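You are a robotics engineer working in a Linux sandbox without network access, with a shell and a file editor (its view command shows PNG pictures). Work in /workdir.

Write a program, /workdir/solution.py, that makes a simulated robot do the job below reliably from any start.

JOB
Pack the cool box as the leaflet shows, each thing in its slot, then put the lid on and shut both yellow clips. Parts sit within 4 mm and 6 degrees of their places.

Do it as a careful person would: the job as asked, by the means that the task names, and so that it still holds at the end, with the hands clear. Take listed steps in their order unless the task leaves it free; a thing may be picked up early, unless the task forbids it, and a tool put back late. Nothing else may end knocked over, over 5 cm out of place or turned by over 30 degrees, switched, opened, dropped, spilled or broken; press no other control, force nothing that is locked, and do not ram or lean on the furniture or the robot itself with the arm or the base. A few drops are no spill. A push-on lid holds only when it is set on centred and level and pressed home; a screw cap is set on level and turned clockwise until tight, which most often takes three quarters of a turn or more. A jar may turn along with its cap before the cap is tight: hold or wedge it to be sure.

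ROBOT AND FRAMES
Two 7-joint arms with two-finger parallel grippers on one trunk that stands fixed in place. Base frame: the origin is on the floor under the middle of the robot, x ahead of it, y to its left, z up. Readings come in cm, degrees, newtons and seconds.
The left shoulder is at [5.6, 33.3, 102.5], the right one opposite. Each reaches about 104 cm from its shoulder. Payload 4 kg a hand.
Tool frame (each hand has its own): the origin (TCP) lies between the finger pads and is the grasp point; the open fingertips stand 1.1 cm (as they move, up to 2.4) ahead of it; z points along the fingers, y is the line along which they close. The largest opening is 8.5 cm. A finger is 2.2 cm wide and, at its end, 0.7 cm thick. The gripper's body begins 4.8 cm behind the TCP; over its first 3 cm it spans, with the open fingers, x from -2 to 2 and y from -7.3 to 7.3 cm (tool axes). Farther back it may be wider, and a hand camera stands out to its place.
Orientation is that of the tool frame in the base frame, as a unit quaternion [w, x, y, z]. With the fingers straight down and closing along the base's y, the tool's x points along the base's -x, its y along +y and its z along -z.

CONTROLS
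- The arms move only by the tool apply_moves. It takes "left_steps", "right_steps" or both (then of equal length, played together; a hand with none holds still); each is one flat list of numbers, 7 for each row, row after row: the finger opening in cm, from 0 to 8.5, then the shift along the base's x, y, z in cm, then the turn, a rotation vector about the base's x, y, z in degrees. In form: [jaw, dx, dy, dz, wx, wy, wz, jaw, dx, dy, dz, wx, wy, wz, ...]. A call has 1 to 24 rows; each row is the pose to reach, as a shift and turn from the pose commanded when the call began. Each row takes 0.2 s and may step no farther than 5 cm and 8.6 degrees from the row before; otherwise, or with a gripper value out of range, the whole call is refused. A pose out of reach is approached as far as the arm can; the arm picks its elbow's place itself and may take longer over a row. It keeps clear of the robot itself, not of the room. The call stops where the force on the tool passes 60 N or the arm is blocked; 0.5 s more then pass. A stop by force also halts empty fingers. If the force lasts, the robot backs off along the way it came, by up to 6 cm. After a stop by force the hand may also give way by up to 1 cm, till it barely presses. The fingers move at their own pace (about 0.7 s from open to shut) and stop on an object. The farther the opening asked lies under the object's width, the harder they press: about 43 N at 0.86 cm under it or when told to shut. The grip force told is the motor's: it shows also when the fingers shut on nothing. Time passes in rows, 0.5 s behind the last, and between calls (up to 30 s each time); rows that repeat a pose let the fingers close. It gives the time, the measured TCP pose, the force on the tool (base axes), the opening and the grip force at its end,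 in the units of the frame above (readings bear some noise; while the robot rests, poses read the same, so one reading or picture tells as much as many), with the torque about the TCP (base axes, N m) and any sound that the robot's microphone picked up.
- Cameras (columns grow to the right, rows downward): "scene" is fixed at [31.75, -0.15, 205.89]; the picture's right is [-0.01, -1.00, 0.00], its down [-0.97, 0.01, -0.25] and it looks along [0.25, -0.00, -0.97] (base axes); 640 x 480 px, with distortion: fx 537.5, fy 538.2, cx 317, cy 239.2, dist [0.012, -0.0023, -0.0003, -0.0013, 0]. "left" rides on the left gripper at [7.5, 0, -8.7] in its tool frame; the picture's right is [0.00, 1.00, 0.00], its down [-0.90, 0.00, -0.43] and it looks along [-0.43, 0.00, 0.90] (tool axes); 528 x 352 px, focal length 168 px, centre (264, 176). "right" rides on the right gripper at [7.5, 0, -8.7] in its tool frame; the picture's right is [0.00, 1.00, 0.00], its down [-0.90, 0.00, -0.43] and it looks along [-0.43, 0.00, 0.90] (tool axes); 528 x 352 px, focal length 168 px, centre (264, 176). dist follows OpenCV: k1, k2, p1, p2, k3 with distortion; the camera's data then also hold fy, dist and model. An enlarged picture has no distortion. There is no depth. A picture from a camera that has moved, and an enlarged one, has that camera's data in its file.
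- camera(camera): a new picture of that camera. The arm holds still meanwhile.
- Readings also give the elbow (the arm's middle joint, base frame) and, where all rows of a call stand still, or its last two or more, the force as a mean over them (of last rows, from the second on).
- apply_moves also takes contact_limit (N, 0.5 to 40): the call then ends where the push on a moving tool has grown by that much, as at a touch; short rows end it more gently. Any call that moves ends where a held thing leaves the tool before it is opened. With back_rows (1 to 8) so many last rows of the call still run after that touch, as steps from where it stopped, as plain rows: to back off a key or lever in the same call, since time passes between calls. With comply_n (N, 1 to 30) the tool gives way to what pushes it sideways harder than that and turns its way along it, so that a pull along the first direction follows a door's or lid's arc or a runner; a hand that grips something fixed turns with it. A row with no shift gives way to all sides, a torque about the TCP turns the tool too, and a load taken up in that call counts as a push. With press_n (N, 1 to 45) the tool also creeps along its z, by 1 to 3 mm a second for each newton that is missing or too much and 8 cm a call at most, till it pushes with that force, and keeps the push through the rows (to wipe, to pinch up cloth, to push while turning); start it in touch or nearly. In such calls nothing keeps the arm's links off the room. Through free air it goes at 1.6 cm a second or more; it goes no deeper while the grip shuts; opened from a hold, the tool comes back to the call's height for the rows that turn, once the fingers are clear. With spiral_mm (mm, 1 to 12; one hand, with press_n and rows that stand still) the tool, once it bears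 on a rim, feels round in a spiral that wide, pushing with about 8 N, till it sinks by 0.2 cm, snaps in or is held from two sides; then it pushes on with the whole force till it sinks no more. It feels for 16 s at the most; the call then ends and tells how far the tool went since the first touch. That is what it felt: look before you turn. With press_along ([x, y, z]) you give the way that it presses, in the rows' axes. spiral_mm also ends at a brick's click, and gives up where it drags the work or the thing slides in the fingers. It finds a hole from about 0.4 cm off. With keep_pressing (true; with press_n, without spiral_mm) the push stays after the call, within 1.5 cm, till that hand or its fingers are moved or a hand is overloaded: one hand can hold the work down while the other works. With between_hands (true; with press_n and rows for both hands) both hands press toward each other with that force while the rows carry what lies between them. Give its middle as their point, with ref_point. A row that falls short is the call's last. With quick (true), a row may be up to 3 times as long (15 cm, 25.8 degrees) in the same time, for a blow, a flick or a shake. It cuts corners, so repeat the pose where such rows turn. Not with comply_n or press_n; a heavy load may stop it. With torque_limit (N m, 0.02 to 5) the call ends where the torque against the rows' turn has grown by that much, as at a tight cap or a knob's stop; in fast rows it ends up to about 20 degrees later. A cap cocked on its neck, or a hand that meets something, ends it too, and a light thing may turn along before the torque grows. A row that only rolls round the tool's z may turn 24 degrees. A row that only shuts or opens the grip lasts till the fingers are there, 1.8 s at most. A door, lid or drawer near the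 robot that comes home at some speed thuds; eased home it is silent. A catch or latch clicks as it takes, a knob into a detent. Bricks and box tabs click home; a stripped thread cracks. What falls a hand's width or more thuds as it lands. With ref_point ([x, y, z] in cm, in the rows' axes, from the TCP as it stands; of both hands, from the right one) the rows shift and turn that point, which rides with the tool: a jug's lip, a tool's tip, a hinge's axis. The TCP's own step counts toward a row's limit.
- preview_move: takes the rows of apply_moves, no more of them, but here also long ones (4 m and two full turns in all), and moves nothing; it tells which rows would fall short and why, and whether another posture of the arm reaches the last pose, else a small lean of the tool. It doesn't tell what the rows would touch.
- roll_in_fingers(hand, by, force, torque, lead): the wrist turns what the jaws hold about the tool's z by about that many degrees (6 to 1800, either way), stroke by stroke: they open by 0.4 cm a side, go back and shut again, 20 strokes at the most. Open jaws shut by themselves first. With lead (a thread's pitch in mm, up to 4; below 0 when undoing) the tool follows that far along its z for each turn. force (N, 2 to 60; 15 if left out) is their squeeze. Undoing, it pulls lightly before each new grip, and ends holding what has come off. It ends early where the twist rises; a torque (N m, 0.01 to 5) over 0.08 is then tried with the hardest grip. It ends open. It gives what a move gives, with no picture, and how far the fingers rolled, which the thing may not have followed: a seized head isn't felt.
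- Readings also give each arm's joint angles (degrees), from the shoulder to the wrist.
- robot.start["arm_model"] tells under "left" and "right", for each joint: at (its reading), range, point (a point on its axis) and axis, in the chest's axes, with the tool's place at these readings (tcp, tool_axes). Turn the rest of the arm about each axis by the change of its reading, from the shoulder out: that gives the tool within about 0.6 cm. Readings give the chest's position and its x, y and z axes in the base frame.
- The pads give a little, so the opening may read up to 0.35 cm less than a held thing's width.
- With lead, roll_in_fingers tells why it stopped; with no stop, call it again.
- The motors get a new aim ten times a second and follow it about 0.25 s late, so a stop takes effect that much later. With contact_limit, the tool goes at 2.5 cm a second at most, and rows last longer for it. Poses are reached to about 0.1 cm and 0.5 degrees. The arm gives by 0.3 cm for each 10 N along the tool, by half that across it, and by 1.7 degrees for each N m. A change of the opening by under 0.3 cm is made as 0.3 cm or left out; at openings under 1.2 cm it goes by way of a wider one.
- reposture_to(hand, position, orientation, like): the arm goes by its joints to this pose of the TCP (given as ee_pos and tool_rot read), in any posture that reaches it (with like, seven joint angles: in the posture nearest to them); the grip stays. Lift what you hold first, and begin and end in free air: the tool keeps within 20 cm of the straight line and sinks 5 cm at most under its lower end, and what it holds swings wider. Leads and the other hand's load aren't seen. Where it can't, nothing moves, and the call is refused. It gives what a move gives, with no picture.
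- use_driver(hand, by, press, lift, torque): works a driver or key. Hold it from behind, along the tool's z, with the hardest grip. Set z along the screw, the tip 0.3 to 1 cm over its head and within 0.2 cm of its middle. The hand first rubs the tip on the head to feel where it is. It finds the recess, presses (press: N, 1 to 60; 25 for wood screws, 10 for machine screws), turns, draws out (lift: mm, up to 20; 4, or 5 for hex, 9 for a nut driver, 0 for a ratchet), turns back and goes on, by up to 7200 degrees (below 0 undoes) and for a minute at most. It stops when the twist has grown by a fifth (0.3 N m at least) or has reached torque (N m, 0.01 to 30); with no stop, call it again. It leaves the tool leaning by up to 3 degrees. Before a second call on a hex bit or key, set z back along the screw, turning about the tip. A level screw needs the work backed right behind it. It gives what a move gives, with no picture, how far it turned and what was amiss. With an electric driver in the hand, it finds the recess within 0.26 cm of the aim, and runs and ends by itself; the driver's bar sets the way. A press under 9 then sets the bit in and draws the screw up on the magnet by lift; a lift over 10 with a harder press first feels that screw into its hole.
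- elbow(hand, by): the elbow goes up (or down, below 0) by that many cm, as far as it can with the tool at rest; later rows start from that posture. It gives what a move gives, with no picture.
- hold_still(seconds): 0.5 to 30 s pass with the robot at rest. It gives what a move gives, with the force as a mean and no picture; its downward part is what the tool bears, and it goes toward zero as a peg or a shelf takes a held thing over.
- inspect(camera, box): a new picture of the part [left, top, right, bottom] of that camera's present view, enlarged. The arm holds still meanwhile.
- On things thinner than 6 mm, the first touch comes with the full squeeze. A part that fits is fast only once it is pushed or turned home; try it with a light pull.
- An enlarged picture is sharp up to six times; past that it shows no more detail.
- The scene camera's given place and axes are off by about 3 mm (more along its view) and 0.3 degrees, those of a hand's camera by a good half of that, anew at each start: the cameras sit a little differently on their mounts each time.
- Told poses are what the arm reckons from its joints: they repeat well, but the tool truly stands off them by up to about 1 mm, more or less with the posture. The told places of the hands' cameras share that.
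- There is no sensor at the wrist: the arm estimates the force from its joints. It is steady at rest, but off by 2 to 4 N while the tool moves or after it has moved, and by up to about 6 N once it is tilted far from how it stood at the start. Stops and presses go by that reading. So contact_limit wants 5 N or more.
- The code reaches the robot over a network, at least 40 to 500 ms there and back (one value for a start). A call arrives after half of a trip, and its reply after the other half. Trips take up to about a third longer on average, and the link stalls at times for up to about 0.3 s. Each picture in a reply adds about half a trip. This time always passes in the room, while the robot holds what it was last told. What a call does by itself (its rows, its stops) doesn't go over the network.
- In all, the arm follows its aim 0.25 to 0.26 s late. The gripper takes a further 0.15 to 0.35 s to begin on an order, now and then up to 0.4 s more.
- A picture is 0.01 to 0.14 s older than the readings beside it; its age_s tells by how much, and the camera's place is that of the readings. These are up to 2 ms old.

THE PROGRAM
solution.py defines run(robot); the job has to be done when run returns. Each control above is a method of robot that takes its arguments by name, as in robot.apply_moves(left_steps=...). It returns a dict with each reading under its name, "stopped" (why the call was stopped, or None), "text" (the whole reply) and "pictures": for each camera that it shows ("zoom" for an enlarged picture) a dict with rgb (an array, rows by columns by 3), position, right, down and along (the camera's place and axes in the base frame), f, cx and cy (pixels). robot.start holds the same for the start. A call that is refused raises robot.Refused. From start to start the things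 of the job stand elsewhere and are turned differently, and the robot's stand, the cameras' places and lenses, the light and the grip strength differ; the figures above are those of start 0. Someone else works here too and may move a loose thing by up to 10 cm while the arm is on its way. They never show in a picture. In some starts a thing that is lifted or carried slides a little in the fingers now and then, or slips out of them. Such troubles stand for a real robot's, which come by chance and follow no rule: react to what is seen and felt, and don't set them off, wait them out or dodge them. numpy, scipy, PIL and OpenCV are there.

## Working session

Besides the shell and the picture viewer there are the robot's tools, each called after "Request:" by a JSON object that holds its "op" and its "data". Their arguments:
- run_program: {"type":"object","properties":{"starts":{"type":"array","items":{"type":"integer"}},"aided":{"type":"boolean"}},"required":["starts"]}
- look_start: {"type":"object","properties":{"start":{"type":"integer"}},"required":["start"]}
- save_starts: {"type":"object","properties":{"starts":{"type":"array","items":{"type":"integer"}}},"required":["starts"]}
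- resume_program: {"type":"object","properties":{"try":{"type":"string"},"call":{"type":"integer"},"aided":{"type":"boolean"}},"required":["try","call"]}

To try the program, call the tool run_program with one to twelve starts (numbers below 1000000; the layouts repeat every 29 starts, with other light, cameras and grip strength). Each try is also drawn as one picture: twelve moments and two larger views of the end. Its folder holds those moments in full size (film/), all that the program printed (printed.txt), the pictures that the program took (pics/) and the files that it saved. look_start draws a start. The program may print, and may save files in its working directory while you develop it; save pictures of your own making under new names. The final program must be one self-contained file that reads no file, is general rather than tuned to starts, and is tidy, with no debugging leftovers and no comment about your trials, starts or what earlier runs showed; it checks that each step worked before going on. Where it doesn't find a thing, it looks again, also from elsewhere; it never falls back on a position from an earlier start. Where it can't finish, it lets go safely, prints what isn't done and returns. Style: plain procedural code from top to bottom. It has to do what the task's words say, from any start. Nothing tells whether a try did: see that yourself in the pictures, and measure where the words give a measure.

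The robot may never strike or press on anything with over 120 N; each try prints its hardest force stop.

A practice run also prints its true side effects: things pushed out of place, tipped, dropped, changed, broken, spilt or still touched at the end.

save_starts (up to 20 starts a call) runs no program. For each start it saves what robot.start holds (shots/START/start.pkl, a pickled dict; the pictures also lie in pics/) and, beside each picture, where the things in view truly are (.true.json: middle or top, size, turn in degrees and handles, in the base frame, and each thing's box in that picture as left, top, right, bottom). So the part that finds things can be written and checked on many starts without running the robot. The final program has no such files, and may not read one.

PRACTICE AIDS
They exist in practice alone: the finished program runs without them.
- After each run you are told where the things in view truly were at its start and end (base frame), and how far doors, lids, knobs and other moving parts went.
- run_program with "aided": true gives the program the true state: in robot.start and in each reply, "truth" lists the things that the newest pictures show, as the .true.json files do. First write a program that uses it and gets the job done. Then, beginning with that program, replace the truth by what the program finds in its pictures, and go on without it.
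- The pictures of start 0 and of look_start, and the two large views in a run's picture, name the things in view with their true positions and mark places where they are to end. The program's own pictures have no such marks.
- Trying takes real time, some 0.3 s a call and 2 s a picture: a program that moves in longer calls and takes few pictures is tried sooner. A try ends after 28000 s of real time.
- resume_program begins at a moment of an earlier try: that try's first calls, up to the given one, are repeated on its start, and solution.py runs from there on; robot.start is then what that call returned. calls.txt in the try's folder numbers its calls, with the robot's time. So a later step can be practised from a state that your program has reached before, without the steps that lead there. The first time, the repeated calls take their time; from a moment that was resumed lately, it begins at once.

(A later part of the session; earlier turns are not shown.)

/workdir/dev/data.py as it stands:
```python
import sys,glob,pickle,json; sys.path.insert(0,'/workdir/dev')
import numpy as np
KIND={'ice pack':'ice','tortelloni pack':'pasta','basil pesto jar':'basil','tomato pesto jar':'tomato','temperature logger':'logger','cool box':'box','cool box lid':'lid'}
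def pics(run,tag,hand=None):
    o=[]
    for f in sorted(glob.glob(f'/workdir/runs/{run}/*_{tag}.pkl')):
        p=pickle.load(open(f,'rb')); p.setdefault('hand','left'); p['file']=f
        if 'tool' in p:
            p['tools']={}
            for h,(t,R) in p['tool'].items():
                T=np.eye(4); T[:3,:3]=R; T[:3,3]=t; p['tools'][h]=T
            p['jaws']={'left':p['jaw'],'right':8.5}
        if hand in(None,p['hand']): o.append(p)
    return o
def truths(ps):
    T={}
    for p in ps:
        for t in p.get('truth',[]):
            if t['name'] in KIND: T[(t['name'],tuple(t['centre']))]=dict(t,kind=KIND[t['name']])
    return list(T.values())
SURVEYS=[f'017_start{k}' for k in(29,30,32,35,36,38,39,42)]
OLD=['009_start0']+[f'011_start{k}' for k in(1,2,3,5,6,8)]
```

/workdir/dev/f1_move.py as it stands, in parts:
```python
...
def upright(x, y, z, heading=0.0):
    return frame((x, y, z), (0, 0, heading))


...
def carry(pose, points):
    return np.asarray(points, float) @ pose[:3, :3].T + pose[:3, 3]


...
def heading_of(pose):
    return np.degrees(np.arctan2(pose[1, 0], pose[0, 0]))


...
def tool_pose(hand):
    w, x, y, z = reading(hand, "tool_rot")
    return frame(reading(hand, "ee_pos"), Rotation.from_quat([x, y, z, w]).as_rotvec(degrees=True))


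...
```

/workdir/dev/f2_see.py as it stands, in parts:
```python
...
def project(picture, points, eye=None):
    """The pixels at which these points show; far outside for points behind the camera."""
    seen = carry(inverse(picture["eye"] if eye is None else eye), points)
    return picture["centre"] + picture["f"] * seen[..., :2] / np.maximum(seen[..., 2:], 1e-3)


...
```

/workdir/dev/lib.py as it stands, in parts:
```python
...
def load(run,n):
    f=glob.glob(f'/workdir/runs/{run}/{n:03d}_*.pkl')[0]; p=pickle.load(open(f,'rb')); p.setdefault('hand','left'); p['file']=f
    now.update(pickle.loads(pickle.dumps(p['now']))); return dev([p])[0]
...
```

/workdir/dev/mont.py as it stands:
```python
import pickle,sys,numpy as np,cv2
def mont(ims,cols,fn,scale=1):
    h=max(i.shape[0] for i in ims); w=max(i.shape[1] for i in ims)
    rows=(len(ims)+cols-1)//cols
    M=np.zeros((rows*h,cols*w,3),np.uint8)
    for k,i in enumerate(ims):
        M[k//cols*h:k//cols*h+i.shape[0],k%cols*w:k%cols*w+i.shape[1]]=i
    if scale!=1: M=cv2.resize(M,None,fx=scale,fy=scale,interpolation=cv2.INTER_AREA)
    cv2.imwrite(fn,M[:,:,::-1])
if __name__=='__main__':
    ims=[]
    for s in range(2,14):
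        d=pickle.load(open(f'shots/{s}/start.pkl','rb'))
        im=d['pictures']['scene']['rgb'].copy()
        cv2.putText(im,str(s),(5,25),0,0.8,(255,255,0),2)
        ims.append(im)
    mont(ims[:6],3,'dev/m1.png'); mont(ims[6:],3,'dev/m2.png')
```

```bash
cd /workdir/runs; grep -v -E "survey|move left .*contact_limit" 020_start6/log.txt | awk '/grip pasta -/{n++} n>=1 && n<=2' | cut -c1-170 | head -90
```

```text
[577/69] grip pasta -0.86 0.05 [76.4 37.6 79.5] 7 30
[585/70]   hover pasta 0.88 err [ 1.1 -0.2  0. ] yaw 0.9 tilt 0.0/90
[595/71]   around pasta 0.64 err [ 0.2 -0.6  0. ] yaw 1.3 tilt 0.0/90
[598/72]   grip pasta 0.84 err [0.3 0.2 0.2] yaw 10.0 tilt 0.1/90 5.25 10.7 [ 2.9  0.  -4.5 -0.  -0.4 -0.4] [-0.8 -0.3  0.5  0.   0.1  0. ]
[611/73]   held pasta 0.93 err [-0.4 -0.1  0.8] yaw -14.8 tilt 0.4/90 [ 0.7 -0.  -1.7 -0.   0.5 -0. ] 5.2
[611/73]   follow box 1.00 err [ 2.1 -0.9  0. ] yaw 0.3 tilt 0.0/0
[625/74]   held pasta 0.83 err [-0.3 -0.4  0.8] yaw 32.3 tilt 0.3/90 [ 1.1  0.  -1.3  0.  -0.   0. ] 5.2
[631/74] down [0 0] [-0.19 -0.01  4.08] [-2.3, 2.2, -2.7] [-0.39, 0.06, -0.56]
[640/74] down [-0.14  0.  ] [-0.22 -0.12  3.98] [-0.1, 3.1, -3.7] [-0.16, -0.04, -0.55]
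[640/75]   jam pasta 0.00 err [-1.2 -0.5  0.8] yaw -6.9 tilt 0.3/90
[651/75] down [0.14 0.  ] [ 0.09 -0.12  3.13] [-0.5, 0.4, -0.7] [0.1, -0.17, -0.17]
[651/76]   jam pasta 0.00 err [-6.3  0.1  1.3] yaw 0.6 tilt 0.2/90
[661/76] down [-0.07  0.12] [0.06 0.08 3.2 ] [0.8, 0.5, -1.3] [-0.19, 0.03, -0.32]
[661/77]   jam pasta 0.00 err [-6.3 -0.1  1. ] yaw 0.6 tilt 0.5/90
[670/77] down [-0.07 -0.12] [ 0.07 -0.22  3.14] [3.3, 0.6, -1.6] [-0.01, 0.0, -0.18]
[670/78]   jam pasta 0.00 err [-6.6 -0.9  1.4] yaw 0.4 tilt 0.4/90
[679/78] down [0.07 0.12] [0.08 0.04 3.18] [-1.9, 1.1, -1.4] [-0.16, -0.18, -0.4]
[679/79]   jam pasta 0.00 err [-6.1 -0.5  1.8] yaw 0.4 tilt 0.1/90
[687/79] down [ 0.07 -0.12] [ 0.1  -0.17  3.12] [0.2, 1.3, -1.6] [-0.16, -0.07, -0.33]
[687/80]   jam pasta 0.00 err [-6.3 -0.4  1.2] yaw 0.3 tilt 0.2/90
[702/81]   held pasta 0.95 err [-0.4 -1.1 -0.1] yaw 2.4 tilt 5.1/90 [ 2.6  0.  -1.7 -0.  -5.1  0. ] 5.2
[702/81]   follow box 0.98 err [ 2.5 -0.9  0. ] yaw 0.3 tilt 0.0/0
[715/82]   held pasta 0.88 err [ 1.5 -0.2 -2.3] yaw 11.6 tilt 1.6/90 [ 4.2  0.  -3.9 -0.  -6.9  0. ] 5.2
[723/82] down [0 0] [ 0.01  0.   -0.19] [-1.2, 2.6, -3.1] [-0.18, -0.15, -0.31]
[731/83]   follow box 0.99 err [ 2.1 -1.4  0. ] yaw 0.3 tilt 0.0/0
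[731/83]   seated pasta 0.98 err [ 0.3 -0.3  0.3] yaw -34.7 tilt 0.0/90 [0.6 0.1 0.3]
[731/83] DONE pack a tortelloni pack
[741/86] grip pasta -0.96 0.0 [74.4 28.8 79.5] -3 35
[750/87]   hover pasta 0.89 err [1. 0. 0.] yaw 0.3 tilt 0.0/90
[757/88]   around pasta 0.66 err [ 0.5 -0.1  0. ] yaw 0.4 tilt 0.0/90
[760/89]   grip pasta 0.89 err [-1.  -0.1  1. ] yaw 6.3 tilt 0.2/90 5.25 9.4 [ 2.9  0.  -4.3 -0.  -0.6  0.1] [-0.9 -0.3  0.1  0.   0.2  0. ]
[773/90]   held pasta 0.83 err [-1.3 -1.1  1.1] yaw -6.5 tilt 0.1/90 [ 1.6  0.  -0.6 -0.   0.4 -0. ] 5.25
[773/90]   follow box 1.00 err [ 2.5 -1.   0. ] yaw 0.3 tilt 0.0/0
[786/91]   held pasta 0.84 err [-0.4 -0.3  0.8] yaw -14.7 tilt 0.0/90 [ 2.1  0.  -1.  -0.   0.9 -0. ] 5.25
[792/91] down [0 0] [-0.16 -0.08  4.12] [-0.9, 2.2, -3.6] [-0.22, -0.16, -0.59]
[800/91] down [-0.14  0.  ] [-0.13  0.    4.1 ] [-1.7, 2.2, -2.7] [-0.21, -0.14, -0.57]
[800/92]   jam pasta 0.00 err [-1.6 -0.5  1. ] yaw -3.0 tilt 0.2/90
[810/92] down [0.14 0.  ] [0.01 0.04 3.24] [-2.0, 2.7, -0.3] [-0.05, 0.12, -0.38]
[810/93]   jam pasta 0.00 err [-5.6 -0.5  1.4] yaw 0.2 tilt 0.2/90
[820/93] down [-0.07  0.12] [0.03 0.05 3.28] [-0.5, 1.5, 0.6] [-0.13, 0.14, -0.56]
[820/94]   jam pasta 0.00 err [-5.4 -0.4  1.8] yaw 0.6 tilt 0.0/90
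[829/94] down [-0.07 -0.12] [ 0.03 -0.19  3.24] [0.6, 3.0, -2.7] [-0.15, -0.35, -0.52]
[829/95]   jam pasta 0.00 err [-5.8 -0.6  1.4] yaw 0.0 tilt 0.3/90
[839/95] down [0.07 0.12] [0.1  0.14 3.24] [-1.0, 2.3, -4.2] [-0.22, -0.15, -0.55]
[839/96]   jam pasta 0.00 err [-5.  -0.4  0.4] yaw -0.4 tilt 0.1/90
[849/96] down [ 0.07 -0.12] [ 0.09 -0.21  3.19] [-0.7, 2.1, -2.3] [-0.33, -0.12, -0.38]
[849/97]   jam pasta 0.00 err [-5.1 -0.7  0.9] yaw 0.3 tilt 0.2/90
[861/98]   held pasta 0.85 err [-1.9 -0.   2.3] yaw 3.2 tilt 3.0/90 [ 0.1 -0.   1.8 -0.  -2.7  0. ] 5.2
[861/98]   follow box 0.98 err [ 1.3 -0.8  0. ] yaw 0.2 tilt 0.0/0
[874/99]   held pasta 0.80 err [-0.1  0.2  0. ] yaw -2.8 tilt 1.8/90 [ 2.  -0.  -1.   0.  -4.2 -0. ] 5.2
[880/99] down [0 0] [-0.06  0.    3.85] [1.1, 1.8, -1.4] [-0.04, 0.11, -0.5]
[889/99] down [-0.14  0.  ] [-0.09 -0.05  3.85] [2.0, 1.8, -1.6] [-0.17, 0.29, -0.33]
[889/100]   jam pasta 0.00 err [-0.1 -0.4 -0.5] yaw 0.1 tilt 0.2/90
[897/100] down [0.14 0.  ] [ 0.17 -0.03  3.11] [-0.5, 1.2, -1.4] [-0.16, -0.05, -0.33]
[897/101]   jam pasta 0.00 err [-5.1 -0.8  0.1] yaw 0.0 tilt 0.3/90
[907/101] down [-0.07  0.12] [0.13 0.16 3.18] [3.0, 0.7, -4.5] [0.05, -0.18, -0.32]
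[907/102]   jam pasta 0.00 err [-4.  -0.6 -0.2] yaw -1.0 tilt 0.4/90
[917/102] down [-0.07 -0.12] [ 0.12 -0.12  3.07] [2.4, 1.5, -2.7] [-0.06, -0.11, -0.49]
[917/103]   jam pasta 0.00 err [-5.3 -0.8 -0.3] yaw -0.8 tilt 0.2/90
[925/103] down [0.07 0.12] [0.13 0.08 3.06] [-0.6, 1.3, 0.1] [-0.17, -0.09, -0.38]
[925/104]   jam pasta 0.00 err [-4.9 -1.1 -0.4] yaw 0.0 tilt 0.1/90
[934/104] down [ 0.07 -0.12] [ 0.16 -0.17  3.06] [-0.1, 4.3, -1.2] [-0.3, -0.34, -0.47]
[934/105]   jam pasta 0.00 err [-4.6 -0.3 -0.4] yaw 0.4 tilt 0.5/90
[944/105] down [-0.28  0.  ] [-0.02  0.01  3.4 ] [4.6, 3.4, -2.6] [-0.14, 0.07, -0.47]
[944/106]   jam pasta 0.00 err [-3.9 -0.4 -1. ] yaw -0.8 tilt 0.4/90
[951/106] down [0.28 0.  ] [ 0.15 -0.04  3.05] [-2.2, 0.5, -0.4] [-0.15, 0.03, -0.35]
[951/107]   jam pasta 0.00 err [-5.3 -1.  -0.5] yaw 0.0 tilt 0.4/90
[960/107] down [-0.    0.28] [0.14 0.31 2.93] [2.0, 0.1, -3.0] [-0.29, -0.18, -0.35]
[960/108]   jam pasta 0.00 err [-5.1  0.3 -1.7] yaw 1.4 tilt 0.1/90
[973/108] down [ 0.   -0.28] [ 0.17 -0.22  2.97] [0.7, 3.1, -0.2] [-0.21, -0.18, -0.54]
[973/109]   jam pasta 0.00 err [-4.6 -0.9 -1.3] yaw 0.2 tilt 0.2/90
[983/109] down [-0.24  0.14] [0.01 0.19 3.29] [2.8, 1.9, -3.4] [-0.06, -0.16, -0.42]
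[983/110]   jam pasta 0.00 err [-3.3 -0.9 -1.1] yaw -0.9 tilt 0.5/90
[993/110] down [-0.24 -0.14] [-0.02 -0.07  3.26] [3.3, 3.3, -2.1] [-0.31, -0.01, -0.58]
[993/111]   jam pasta 0.00 err [-3.6 -0.3 -1.4] yaw -0.8 tilt 0.2/90
[1002/111] down [0.24 0.14] [0.16 0.1  3.  ] [-1.3, 1.0, -3.2] [-0.06, -0.05, -0.5]
[1002/112]   jam pasta 0.00 err [-4.6 -0.9 -1. ] yaw 0.1 tilt 0.1/90
[1012/112] down [ 0.24 -0.14] [ 0.18 -0.12  2.98] [-0.7, 1.6, -0.5] [-0.19, 0.1, -0.44]
[1012/113]   jam pasta 0.00 err [-4.7 -0.7 -1.2] yaw -0.3 tilt 0.4/90
[1022/113] down [-0.14  0.24] [0.1  0.3  3.86] [3.1, 4.6, -3.3] [-0.28, -0.17, -0.68]
[1022/114]   jam pasta 0.00 err [-4.5 -0.1  5.6] yaw 1.2 tilt 0.6/90
[1031/114] down [-0.14 -0.24] [ 0.07 -0.26  3.82] [1.8, 4.7, -0.7] [-0.29, -0.05, -0.59]
[1031/115]   jam pasta 0.00 err [-4.3 -0.6  6.2] yaw -0.8 tilt 0.5/90
[1042/115] down [0.14 0.24] [0.09 0.27 3.69] [-2.4, 0.6, -1.8] [-0.2, -0.31, -0.47]
[1042/116]   jam pasta 0.00 err [-5.6 -0.   5.9] yaw 0.2 tilt 0.3/90
[1052/116] down [ 0.14 -0.24] [ 0.12 -0.29  3.79] [-1.4, 2.5, -2.3] [0.05, -0.02, -0.51]
[1052/117]   jam pasta 0.00 err [-4.7 -0.6  6.9] yaw -1.8 tilt 0.3/90
[1057/117] TROUBLE the tortelloni pack does not go into its slot
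[1082/119]   follow box 1.00 err [ 2.4 -1.7  0. ] yaw 0.3 tilt 0.0/0
[1082/119]   seated pasta 0.00 err [ -0.  108.3  -0. ] yaw -35.7 tilt 0.0/90 [ 0. -0.  0.]
```

```bash
cd /workdir/dev; cat > t1.py <<'E'
from lib import *
ims=[]
for r,n in(('020_start6',70),('020_start6',71),('020_start6',72),('020_start6',74),('020_start6',81),('020_start6',83)):
    q=load(r,n); T=tool_pose('left')
    t=min([t for t in truths([q['src']]) if t['kind']=='pasta'],key=lambda t:np.linalg.norm(t['centre'][:2]-T[:2,3]))
    X=upright(*t['centre'],heading_of(T) if n!=83 else 18)
    im=(np.clip(q['rgb'],0,1)*255).astype(np.uint8); k=3
    im=cv2.resize(im,None,fx=k,fy=k,interpolation=cv2.INTER_CUBIC)
    P=project(q,carry(X,[(8,2.75,5.5),(8,-2.75,5.5),(-8,-2.75,5.5),(-8,2.75,5.5)]))*k+(k-1)/2
    cv2.polylines(im,[P.round().astype(np.int32)],True,(0,255,0),1)
    c=int(P[:,0].mean()); ims.append(im[60:1000,max(c-260,0):c+260])
mont(ims,3,'m1.png',0.9)
E
python t1.py
```

```text
(no output)
```

View /workdir/dev/m1.png

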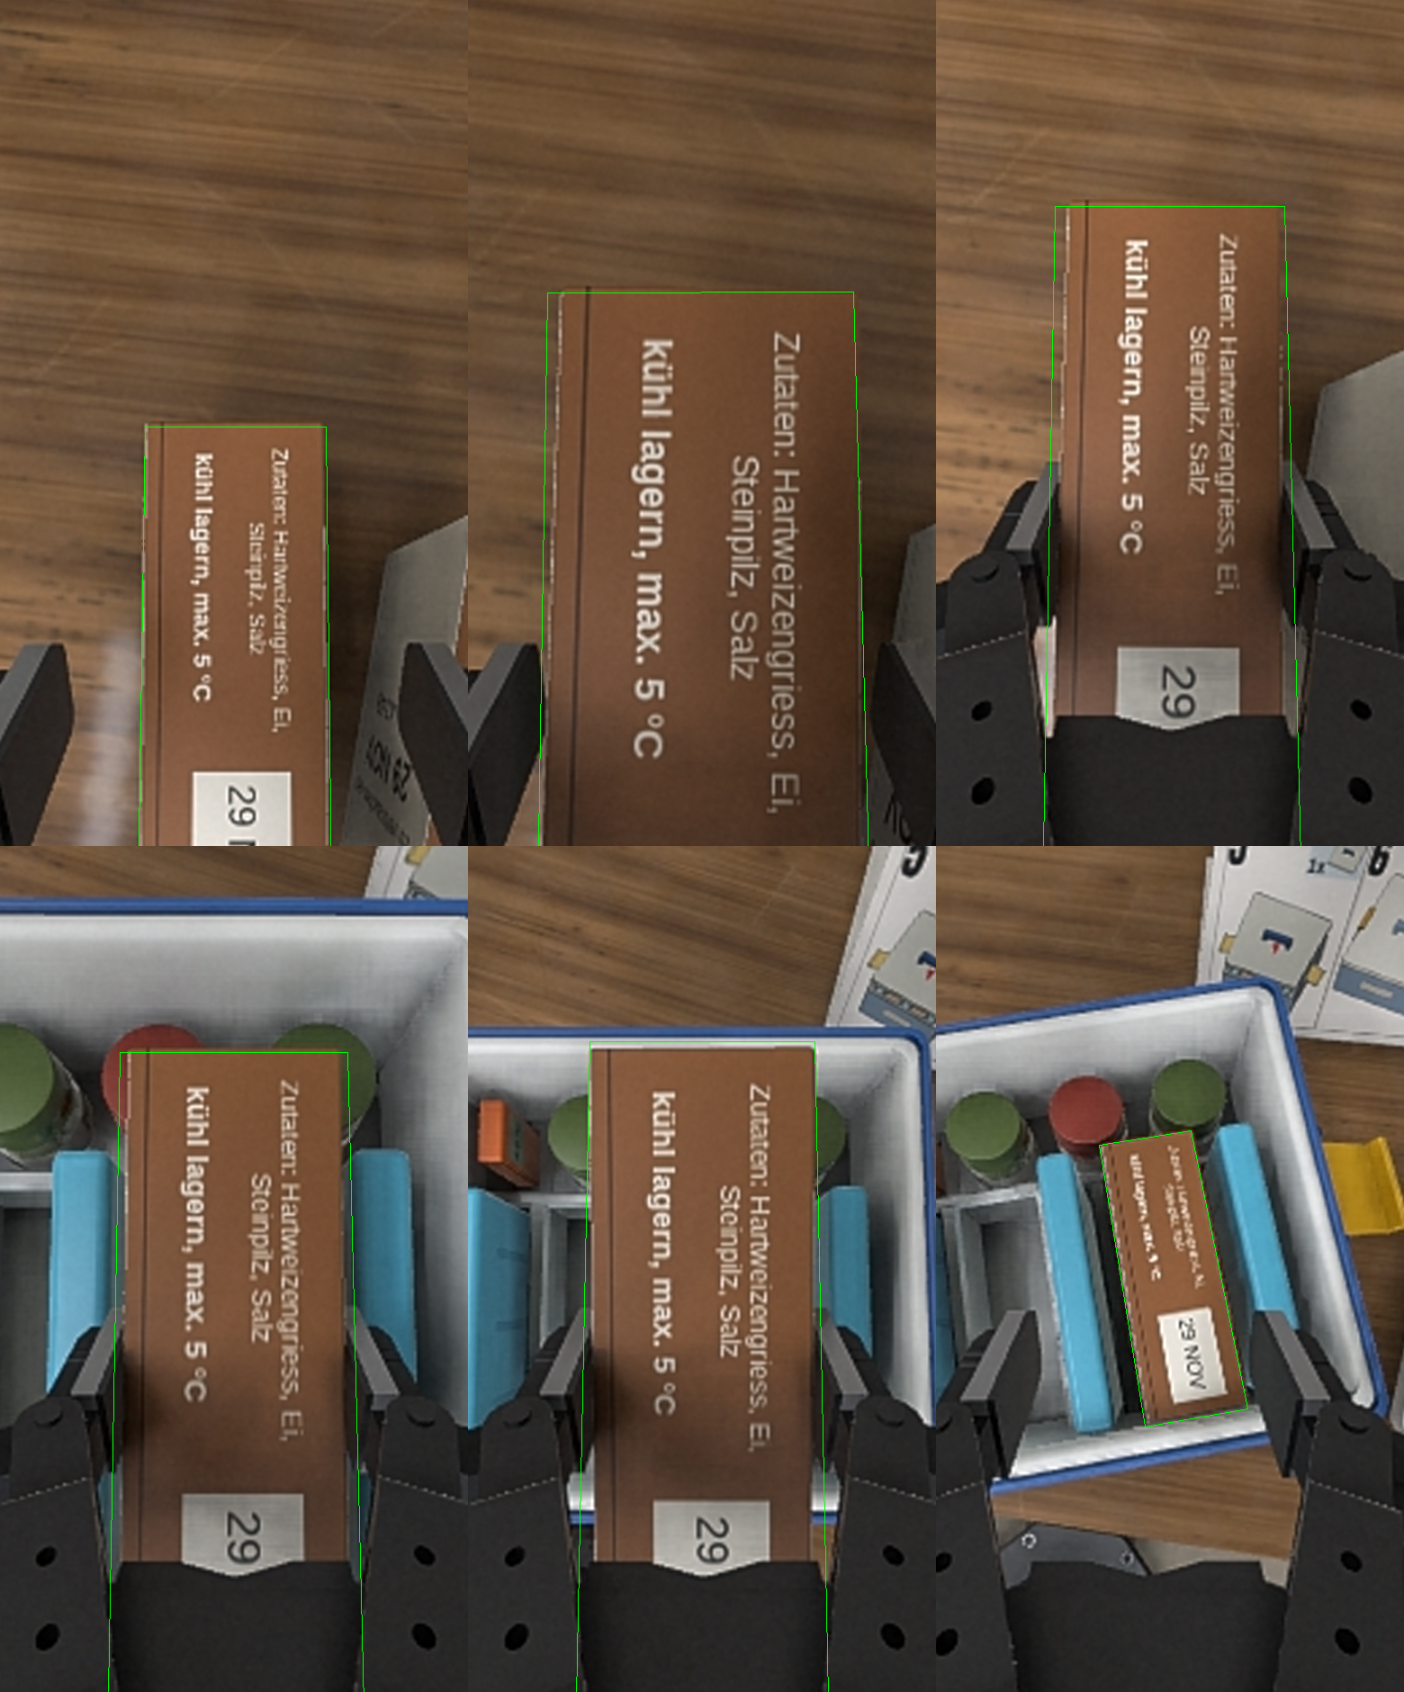

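```bash
cd /workdir; ls; ls dev runs | head -100; cat dev/f1_move.py
```

```text
dev
pics
runs
shots
solution.py
start0
dev:
aided1.py
aided2.py
base.py
build.sh
bundle.pkl
bundle.py
data.py
exp.py
f1_move.py
f2_see.py
f3_task.py
geo.py
grip.py
head.py
inner.py
kin.py
kin_core.py
lib.py
log.py
m1.png
m2.png
mont.py
show.py
t1.py
t2.py
t_cal.py
t_items.py
t_model.py
t_plan.py
t_plan2.py
t_reach.py
t_reach2.py
t_search.py
t_tune.py
tab.py

runs:
002_start1
003_start0
004_start0
005_start0
006_start0
007_start0
008_start0
009_start0
010_start12
010_start2
010_start4
011_start1
011_start2
011_start3
011_start5
011_start6
011_start8
012_start8
013_start8
014_start8
015_start8
016_start8
017_start29
017_start30
017_start32
017_start35
017_start36
017_start38
017_start39
017_start42
018_start0
018_start3
019_start0
019_start3
020_start0
020_start1
020_start12
020_start2
020_start6
020_start8
"""Pack the cool box as its leaflet shows, put the lid on and shut both clips.

Lengths are in cm, angles in degrees, poses are 4 x 4 matrices in the base frame.
A thing's own x runs along its length, its y across it and its z up. The box's own x points
to its row of jars and its origin lies on the floor of the room, under its middle.
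"""
import cv2
import numpy as np
from scipy.ndimage import map_coordinates
from scipy.optimize import least_squares
from scipy.spatial.transform import Rotation

TABLE, FLOOR, RIM = 74.0, 75.8, 88.0    # heights of the table, the box's floor and its rim
HIGH = 100.0                            # from this height up a hand can swing over everything
EASY_POSTURE = np.array([0, 45, 0, 70, 0, 50, 0.0])
SIDE = {"left": 1, "right": -1}
PARKED = {"left": (38, 52, 112), "right": (40, -45, 112)}

now = {}    # the robot, its last readings, the openings asked for and the cameras' corrections


class Trouble(Exception):
    """A step did not work."""


def need(condition, complaint):
    if not condition:
        raise Trouble(complaint)


# ---------------------------------------------------------------- poses

def frame(place=(0, 0, 0), turn=(0, 0, 0)):
    pose = np.eye(4)
    pose[:3, :3] = Rotation.from_rotvec(turn, degrees=True).as_matrix()
    pose[:3, 3] = place
    return pose


def upright(x, y, z, heading=0.0):
    return frame((x, y, z), (0, 0, heading))


def tool(place, heading, pitch):
    """A tool pose: fingers down, leaning by pitch toward heading, the camera on that side."""
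    return upright(*place, heading) @ frame(turn=(0, -pitch, 0)) @ np.diag([1.0, -1, -1, 1])


def at_height(pose, z):
    return frame((0, 0, z - pose[2, 3])) @ pose


def carry(pose, points):
    return np.asarray(points, float) @ pose[:3, :3].T + pose[:3, 3]


def inverse(pose):
    return np.linalg.inv(pose)


def turn_of(pose):
    return Rotation.from_matrix(pose[:3, :3]).as_rotvec(degrees=True)


def heading_of(pose):
    return np.degrees(np.arctan2(pose[1, 0], pose[0, 0]))


def tilt_of(pose):
    return np.degrees(np.arccos(np.clip(pose[2, 2], -1, 1)))


def apart(a, b):
    return np.linalg.norm(a[:3, 3] - b[:3, 3])


def unit(vectors):
    return vectors / np.maximum(np.linalg.norm(vectors, axis=-1, keepdims=True), 1e-9)


# ---------------------------------------------------------------- the arms

def reading(hand, name):
    return now["readings"][hand + "_" + name]


def tool_pose(hand):
    w, x, y, z = reading(hand, "tool_rot")
    return frame(reading(hand, "ee_pos"), Rotation.from_quat([x, y, z, w]).as_rotvec(degrees=True))


def arm_at(hand, angles):
    """The tool's pose, and a point and the direction of each joint's axis, at these angles."""
    model = now["robot"].start["arm_model"][hand]
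    axes, points = unit(np.array(model["axis"])), np.array(model["point"])
    turns = Rotation.from_rotvec(axes * (angles - model["at"])[:, None], degrees=True).as_matrix()
    link = np.eye(4)
    link[:3, :3] = np.transpose(now["robot"].start["chest axes"])
    link[:3, 3] = now["robot"].start["chest position"]
    for i, turn in enumerate(turns):
        step = np.eye(4)
        step[:3, :3], step[:3, 3] = turn, points[i] - turn @ points[i]
        points[i], axes[i] = carry(link, points[i]), link[:3, :3] @ axes[i]
        link = link @ step
    end = np.eye(4)
    end[:3, :3], end[:3, 3] = np.transpose(model["tool_axes"]), model["tcp"]
    return link @ end, points, axes


def posture_for(hand, goal):
    """Joint angles near the easy posture that reach this pose, or None."""
    low, high = np.transpose(now["robot"].start["arm_model"][hand]["range"])
    angles = EASY_POSTURE
    for step in range(60):
        pose, points, axes = arm_at(hand, angles)
        miss = np.r_[goal[:3, 3] - pose[:3, 3], 30 * np.radians(turn_of(goal @ inverse(pose)))]
        slope = np.vstack([np.cross(axes, pose[:3, 3] - points).T, 30 * axes.T])
        change = np.degrees(slope.T @ np.linalg.solve(slope @ slope.T + 4 * np.eye(6), miss))
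        if step < 40:
            change += 0.2 * (np.eye(7) - np.linalg.pinv(slope) @ slope) @ (EASY_POSTURE - angles)
        angles = np.clip(angles + change * 15 / max(15, np.abs(change).max()), low + 2, high - 2)
    return angles if np.linalg.norm(miss) < 0.3 else None


def from_shoulder(hand, pose):
    """From the shoulder to the wrist, with the tool at this pose."""
    return carry(pose, (0, 0, -31)) - (6, 33 * SIDE[hand], 102.5)


def in_reach(hand, pose):
    """Whether the arm reaches this pose, and the one above it from which it is approached."""
    return all(28 < np.linalg.norm(from_shoulder(hand, at_height(pose, z))) < 72.3
               for z in (pose[2, 3], max(pose[2, 3], HIGH)))


def tip(opening):
    """How far the fingertips stand ahead of the TCP."""
    return np.sqrt(5.75 ** 2 - (opening / 2 - 0.57) ** 2) - 3.3


def hand_parts(opening):
    """The corners of the hand's convex parts in the tool frame: fingers, links, palm and body."""
    def part(*levels):
        return np.array([(x, y, z) for xs, ys, z in levels for x in xs for y in ys], float)

    pad, end, narrow, wide = opening / 2, tip(opening), (-1.1, 1.1), (-2, 2)
    finger = [part((narrow, (pad, pad + 0.7), end), (narrow, (pad, pad + 0.7), end - 0.6)),
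              part((narrow, (pad, pad + 1.3), end - 0.6), (narrow, (pad, pad + 1.3), end - 3.8)),
              part((narrow, (pad, pad + 1.3), end - 3.8), ((-1.4, 1.4), (pad, pad + 3.1), end - 5.1)),
              part(((-1.4, 1.4), (pad + 1, pad + 3.1), end - 5.1), ((-1.4, 1.4), (4, 6.8), -7.2)),
              part((wide, (pad, pad + 1.3), end - 3.9), (wide, (0.6, 2), -6.3))]
    body = [part((wide, (-3.2, 3.2), -4.8), ((-3.2, 3.2), (-4.2, 4.2), -7.2)),
            part(((-1.4, 1.4), (-6.8, 6.8), -7.2), ((-1.4, 1.4), (-6.8, 6.8), -8.8)),
            part(((-3.5, 3.5), (-4.2, 4.2), -7.2), ((-4.6, 4.6), (-4.6, 4.6), -22)),
            part(((-6, -3.5), (-2.2, 2.2), -8.2), ((-6, -3.5), (-2.2, 2.2), -12)),
            part(((6.5, 9.5), (-1.5, 1.5), -8.3), ((6.5, 9.5), (-1.5, 1.5), -11.3)),
            part(((3, 7.5), (-4.8, 4.8), -14), ((3, 7.5), (-4.8, 4.8), -16))]
    return finger + [corners * (1, -1, 1) for corners in finger] + body


def rows_to(hand, goal, step):
    """Rows that go straight to goal, gently at both ends, by at most step cm a row."""
    start = tool_pose(hand)
    whole = np.r_[goal[:3, 3] - start[:3, 3], turn_of(goal @ inverse(start))]
    count = int(1.5 * max(np.linalg.norm(whole[:3]) / step, np.linalg.norm(whole[3:]) / 8)) + 1
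    part = np.arange(1, count + 1) / count
    return np.outer(part * part * (3 - 2 * part), whole)


def play(hand, rows, **limits):
    steps = np.column_stack([np.full(len(rows), now["opening"][hand]), rows])
    now["readings"] = now["robot"].apply_moves(**{hand + "_steps": steps.ravel().tolist()}, **limits)
    trace(hand, rows, limits)  # DEV
    return not now["readings"]["stopped"]


def move(hand, goal, step=4.0, **limits):
    """Go straight to goal. False if the move was stopped or fell short."""
    rows = rows_to(hand, goal, step)
    while len(rows) > 24:
        if not play(hand, rows[:24], **limits):
            return False
        rows = rows[24:] - rows[23]
    return play(hand, rows, **limits) and apart(tool_pose(hand), goal) < 1


def move_exactly(hand, goal, step=4.0, **limits):
    if not move(hand, goal, step, **limits):
        return False
    for _ in range(2):
        if apart(tool_pose(hand), goal) > 0.04 and not move(hand, goal):
            return False
    return True


def set_opening(hand, opening):
    now["opening"][hand] = float(np.clip(opening, 0, 8.5))
    return play(hand, np.zeros((5, 6)))


def swing(hand, goal):
    """Go to goal by the joints, high over the table, and end in an easy posture."""
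    angles = posture_for(hand, goal)
    if angles is None:
        return move(hand, goal)
    x, y, z, w = Rotation.from_matrix(goal[:3, :3]).as_quat().tolist()
    try:
        now["readings"] = now["robot"].reposture_to(
            hand=hand, position=goal[:3, 3].tolist(), orientation=[w, x, y, z], like=angles.tolist())
    except now["robot"].Refused:
        return move(hand, goal)
    return not now["readings"]["stopped"]


def rise(hand, height=HIGH):
    pose = tool_pose(hand)
    if pose[2, 3] < height - 1:
        move(hand, at_height(pose, height), 2.0)


def travel(hand, goal):
    """Go up, across and down to goal."""
    rise(hand)
    need(swing(hand, at_height(goal, max(goal[2, 3], HIGH))) and (goal[2, 3] >= HIGH or move(hand, goal)),
         f"the {hand} hand did not get to {goal[:3, 3].round()}")


def park(hand):
    travel(hand, tool(PARKED[hand], 0, 20))
```

```bash
cd /workdir; cat dev/f2_see.py
```

```text
# ---------------------------------------------------------------- pictures

# name: the hues, the saturations and the least brightness that count as this colour
COLOURS = {
    "cyan": ((175, 203), (0.22, 1.1), 0.14),
    "blue": ((207, 240), (0.35, 1.1), 0.12),
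    "green": ((58, 125), (0.12, 1.1), 0.14),
    "red": ((-20, 11), (0.22, 1.1), 0.18),
    "orange": ((11, 21.5), (0.55, 1.1), 0.25),
    "brown": ((14, 24.5), (0.45, 0.8), 0.18),
    "yellow": ((38, 56), (0.45, 1.1), 0.22),
    "white": ((-60, 360), (-0.1, 0.2), 0.42),
}


def ramp(values, low, high):
    return np.clip((values - low) / (high - low), 0, 1)


def look(hand, part=None, tag="look"):
    """A picture of a hand's camera, or of a part of its view, with the camera's true place."""
    if part is None:
        reply = now["robot"].camera(camera=hand)
    else:
        reply = now["robot"].inspect(camera=hand, box=list(part))
    shot = reply["pictures"][hand if part is None else "zoom"]
    keep(tag, dict(shot, hand=hand), reply)  # DEV
    return develop(shot, hand)


def develop(shot, hand):
    eye = np.eye(4)
    eye[:3] = np.transpose([shot["right"], shot["down"], shot["along"], shot["position"]])
    rgb = shot["rgb"].astype(np.float32) / 255
    if hand not in now["balance"]:
        top = rgb.max(2)
        pale = (rgb.min(2) > 0.7 * top) & (top < 0.98)
        white = np.median(rgb[pale & (top >= np.percentile(top[pale], 80))], axis=0)
        now["balance"][hand] = white.mean() / white
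    rgb *= now["balance"][hand]
    hsv = cv2.cvtColor(cv2.GaussianBlur(rgb, (0, 0), 0.7), cv2.COLOR_RGB2HSV)
    hsv[..., 0] = (hsv[..., 0] + 40) % 360 - 40
    picture = {"rgb": rgb, "hsv": hsv, "eye": eye @ now["mount"][hand], "f": shot["f"],
               "centre": np.array([shot["cx"], shot["cy"]]) - 0.5, "open": np.ones(rgb.shape[:2], np.uint8)}
    for corners in hand_parts(reading(hand, "gripper_width") + 0.5)[:11]:
        picture = hidden_by(picture, carry(tool_pose(hand), corners))
    picture["open"][[0, 1, 2, -3, -2, -1]] = picture["open"][:, [0, 1, 2, -3, -2, -1]] = 0
    return picture


def hidden_by(picture, corners):
    """The picture without what lies behind the convex body with these corners."""
    hull = cv2.convexHull(project(picture, corners).round().astype(np.int32))
    return dict(picture, open=cv2.fillConvexPoly(picture["open"].copy(), hull, 0))


def likeness(picture, colour):
    """From 0 to 1 for each pixel: how well it fits the colour."""
    if colour not in picture:
        hue, saturation, value = picture["hsv"].transpose(2, 0, 1)
        (hue_low, hue_high), (pale, deep), dark = COLOURS[colour]
        picture[colour] = (ramp(hue, hue_low - 3, hue_low) * ramp(hue, hue_high + 3, hue_high)
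                           * ramp(saturation, pale - 0.07, pale) * ramp(saturation, deep + 0.07, deep)
                           * ramp(value, 0.7 * dark, dark))
    return picture[colour]


def project(picture, points, eye=None):
    """The pixels at which these points show; far outside for points behind the camera."""
    seen = carry(inverse(picture["eye"] if eye is None else eye), points)
    return picture["centre"] + picture["f"] * seen[..., :2] / np.maximum(seen[..., 2:], 1e-3)


def in_view(picture, pixels):
    """Which pixels lie in the picture and clear of the hand."""
    return sample(picture["open"], pixels) > 0


def sample(image, pixels):
    if image.ndim == 3:
        return np.stack([sample(image[..., channel], pixels) for channel in range(3)], -1)
    return map_coordinates(image, [pixels[..., 1], pixels[..., 0]], order=1, mode="nearest")


# ---------------------------------------------------------------- fitting outlines

def slab(length, width, corner, low, high, edge):
    """Points on a block with rounded upright corners and rounded upper and lower edges."""
    angles = np.radians(np.concatenate([np.linspace(a, a + 90, 13) for a in (0, 90, 180, 270)]))
    outward = np.column_stack([np.cos(angles), np.sin(angles)])
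    middles = np.repeat([(1, 1), (-1, 1), (-1, -1), (1, -1)], 13, 0) * (length / 2 - corner, width / 2 - corner)
    return np.vstack([np.column_stack([middles + outward * (corner - edge + edge * np.cos(a)), np.full(52, z)])
                      for a in np.radians([0, 20, 40, 60, 90])
                      for z in (high - edge + edge * np.sin(a), low + edge - edge * np.sin(a))])


# kind: the part whose outline is fitted, and that part's colour
SHAPES = {
    "ice": (slab(16, 2.2, 0.45, -5.5, 5.5, 0.45), "cyan"),
    "pasta": (slab(16, 5.5, 0, 5.5, 5.5, 0), "brown"),
    "basil": (slab(4.9, 4.9, 2.45, 2.9, 4, 0.1), "green"),
    "tomato": (slab(4.9, 4.9, 2.45, 2.9, 4, 0.1), "red"),
    "logger": (slab(4, 1.6, 0.45, -4.4, 4.4, 0.45), "orange"),
    "lid": (slab(30.2, 26.4, 1.5, -2.4, -0.2, 0.2), "white"),
    "box": (slab(25.2, 29, 1.2, RIM - 0.85, RIM - 0.15, 0.35), "white"),
}


def outline(kind, pose, picture, count=120):
    """Points of a thing, in its own frame, that lie along its outline, in order."""
    cloud = SHAPES[kind][0]
    rays = carry(pose, cloud) - picture["eye"][:3, 3]
    flat = rays[:, :2] / np.maximum(-rays[:, 2:], 0.5)
    ring = cv2.convexHull(flat.astype(np.float32), returnPoints=False)[:, 0]
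    ring = cloud[np.r_[ring, ring[0]]]
    way = np.r_[0, np.cumsum(np.linalg.norm(np.diff(ring, axis=0), axis=1))]
    stops = (np.arange(count) + 0.5) * way[-1] / count
    along = [np.column_stack([np.interp(stops + lead, way, ring[:, i]) for i in range(3)]) for lead in (0, 0.01)]
    return along


def find_edges(kind, pose, picture, reach):
    """Outline points in view, the outward direction at each, the edge found and whether there is one."""
    points, ahead = outline(kind, pose, picture)
    pixels = project(picture, carry(pose, points))
    along = unit(project(picture, carry(pose, ahead)) - pixels)
    shown = in_view(picture, pixels)
    points, pixels, along = points[shown], pixels[shown], along[shown]
    outward = along[:, ::-1] * (-1, 1)
    scale = picture["f"] / carry(inverse(picture["eye"]) @ pose, points)[:, 2]
    span = np.maximum(reach * scale, 2.0)[:, None]
    steps = np.arange(-np.ceil(span.max(initial=2)) - 3, np.ceil(span.max(initial=2)) + 3.1, 0.5)
    grid = (pixels[:, None, None] + outward[:, None, None] * steps[:, None, None]
            + along[:, None, None] * np.array([-1.5, 0, 1.5])[:, None])
    rgb = sample(picture["rgb"], grid).mean(2)
    own = sample(likeness(picture, SHAPES[kind][1]), grid).mean(2)
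    change = np.linalg.norm(rgb[:, 4:] - rgb[:, :-4], axis=2)
    before, strength, after = change[:, 2:-4], change[:, 3:-3], change[:, 4:-2]
    within, beyond, steps = own[:, :-10], own[:, 10:], steps[5:-5]
    if kind == "box":
        beyond = 1 - ramp(rgb[:, 9:-1, 2] / (rgb[:, 9:-1, 0] + 0.02), 1.15, 1.4)
    worth = (ramp(strength, 0.015, 0.08) * within * (1 - 0.85 * beyond) * (1 + strength)
             * (strength >= before) * (strength > after) * (np.abs(steps) <= span) / (1 + (steps / span) ** 2)
             * in_view(picture, grid[:, 5:-5, 1]))
    best = np.arange(len(points)), worth.argmax(1)
    bend = np.minimum(before[best] - 2 * strength[best] + after[best], -1e-6)
    offset = steps[best[1]] + np.clip(0.25 * (before[best] - after[best]) / bend, -0.25, 0.25)
    return points, outward, pixels + outward * offset[:, None], worth[best] > 0.2


def fit(kind, guess, pictures, slack, reach=1.0, mount_slack=(0,) * 6):
    """Fit a thing's outline to the pictures, from a guess that is good to about reach.

    slack tells how far each shift and turn may stray from the guess (0: not at all), and
    mount_slack the same for the camera on its mount. Gives the pose, the share of the outline in
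    view that lies on an edge, and the camera's correction.
    """
    slack = np.r_[slack, mount_slack].astype(float)
    free, values = slack > 0, np.zeros(np.count_nonzero(slack))

    def unpack(values):
        change = np.zeros(12)
        change[free] = values * slack[free]
        return guess @ frame(change[:3], change[3:6]), frame(change[6:9], change[9:])

    def misses(values):
        pose, mount = unpack(values)
        return np.concatenate([
            ((project(picture, carry(pose, points), picture["eye"] @ mount) - edges) * outward).sum(1)[found]
            for picture, (points, outward, edges, found) in zip(pictures, evidence)])

    for reach in reach * np.array([1, 0.7, 0.4, 0.2, 0]):
        pose, mount = unpack(values)
        evidence = [find_edges(kind, pose, dict(picture, eye=picture["eye"] @ mount), reach) for picture in pictures]
        tolerance = 0.5 + 4 * reach
        values = least_squares(
            lambda v: np.r_[tolerance * np.arctan(misses(v) / tolerance), v], values, max_nfev=8).x
    pose, mount = unpack(values)
    return pose, np.sum(np.abs(misses(values)) < 1) / max(sum(len(e[0]) for e in evidence), 30), mount


# ---------------------------------------------------------------- finding things

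CELL = 0.25
MAP_X, MAP_Y = np.arange(40, 104, CELL), np.arange(-64, 68, CELL)

# kind: the height of its top, that of its origin, the turn after which it looks the same, and
# the patches of its top: colour, weight, place along the thing, length, width, and a hole in the patch
TOPS = {
    "ice": (84.9, 79.5, 180, [("cyan", 1, 0, 15.5, 1.8, 0), ("cyan", -0.6, 0, 18, 4.6, 1)]),
    "pasta": (85, 79.5, 360, [("brown", 0.5, 2.8, 10, 5, 0), ("white", 0.7, -4.8, 4, 2.8, 0),
                              ("white", -0.8, -4.8, 6.2, 5.2, 0.7)]),
    "basil": (82, 78, 0, [("green", 1, 0, 4.6, 4.6, 0), ("green", -0.6, 0, 8, 8, 1)]),
    "tomato": (82, 78, 0, [("red", 1, 0, 4.6, 4.6, 0), ("red", -0.6, 0, 8, 8, 1)]),
    "logger": (82.8, 78.4, 180, [("orange", 1, 0, 3.6, 1.3, 0), ("orange", -1, 0, 6.6, 4.2, 1)]),
    "lid": (80.3, 77.2, 180, [("blue", 1, 0, 10, 1.3, 0), ("white", 1, 0, 17, 9, 2), ("any", -1, 0, 1, 1, 0)]),
    "box": (RIM, 0, 180, [("blue", 1, 0, 26.6, 30.4, 0.7), ("white", 0.3, 0, 25, 28.8, 1),
                          ("blue", -1, 0, 24, 28, 2)]),
}


def plan_view(pictures, colour, height):
    """A map of the places at this height that have the colour in the pictures which show them."""
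    points = np.stack(np.meshgrid(MAP_X, MAP_Y, height, indexing="ij"), -1)[:, :, 0]
    total, count = np.zeros((2, len(MAP_X), len(MAP_Y)), np.float32)
    for picture in pictures:
        pixels = project(picture, points)
        shown = in_view(picture, pixels)
        total += shown * np.sqrt(sample(likeness(picture, colour), pixels) if colour != "any" else 1)
        count += shown
    return (total / np.maximum(count, 1)) ** 2


def stencil(heading, along, length, width, band, round_):
    """A patch's cells on the map, with weights that add up to one."""
    half = int((abs(along) + np.hypot(length, width) / 2) / CELL) + 1
    x, y = np.mgrid[-half:half + 1, -half:half + 1] * CELL
    cos, sin = np.cos(np.radians(heading)), np.sin(np.radians(heading))
    depth = np.minimum(length / 2 - np.abs(x * cos + y * sin - along), width / 2 - np.abs(y * cos - x * sin))
    if round_:
        depth = length / 2 - np.hypot(x, y)
    cells = (depth > 0) & ((depth < band) | (band == 0))
    return (cells / cells.sum()).astype(np.float32)


def search(kind, pictures, count=1):
    """The likeliest places of things of this kind that stand on the table, as (score, pose)."""
    top, middle, period, patches = TOPS[kind]
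    maps = {colour: plan_view(pictures, colour, top) for colour in {patch[0] for patch in patches}}
    best, headings = np.full((2, len(MAP_X), len(MAP_Y)), -1.0)
    for heading in np.arange(-90, max(period, 1) - 90, 4):
        score = sum(weight * cv2.filter2D(maps[colour], -1, stencil(heading, *patch, period == 0))
                    for colour, weight, *patch in patches)
        headings[score > best] = heading
        best = np.maximum(best, score)
    cells = np.stack(np.meshgrid(MAP_X, MAP_Y, 0, indexing="ij"), -1)[:, :, 0]
    if kind != "box":
        best[np.all(np.abs(carry(inverse(now["box"]), cells)) < (14, 16, 1), axis=2)] = -1
    found = []
    for _ in range(count):
        i, j = np.unravel_index(best.argmax(), best.shape)
        pose = upright(MAP_X[i], MAP_Y[j], middle, headings[i, j])
        found.append((best[i, j], pose))
        best[np.all(np.abs(carry(inverse(pose), cells)) < (patches[0][3] + 1, 4, 100), axis=2)] = -1
    return found
```

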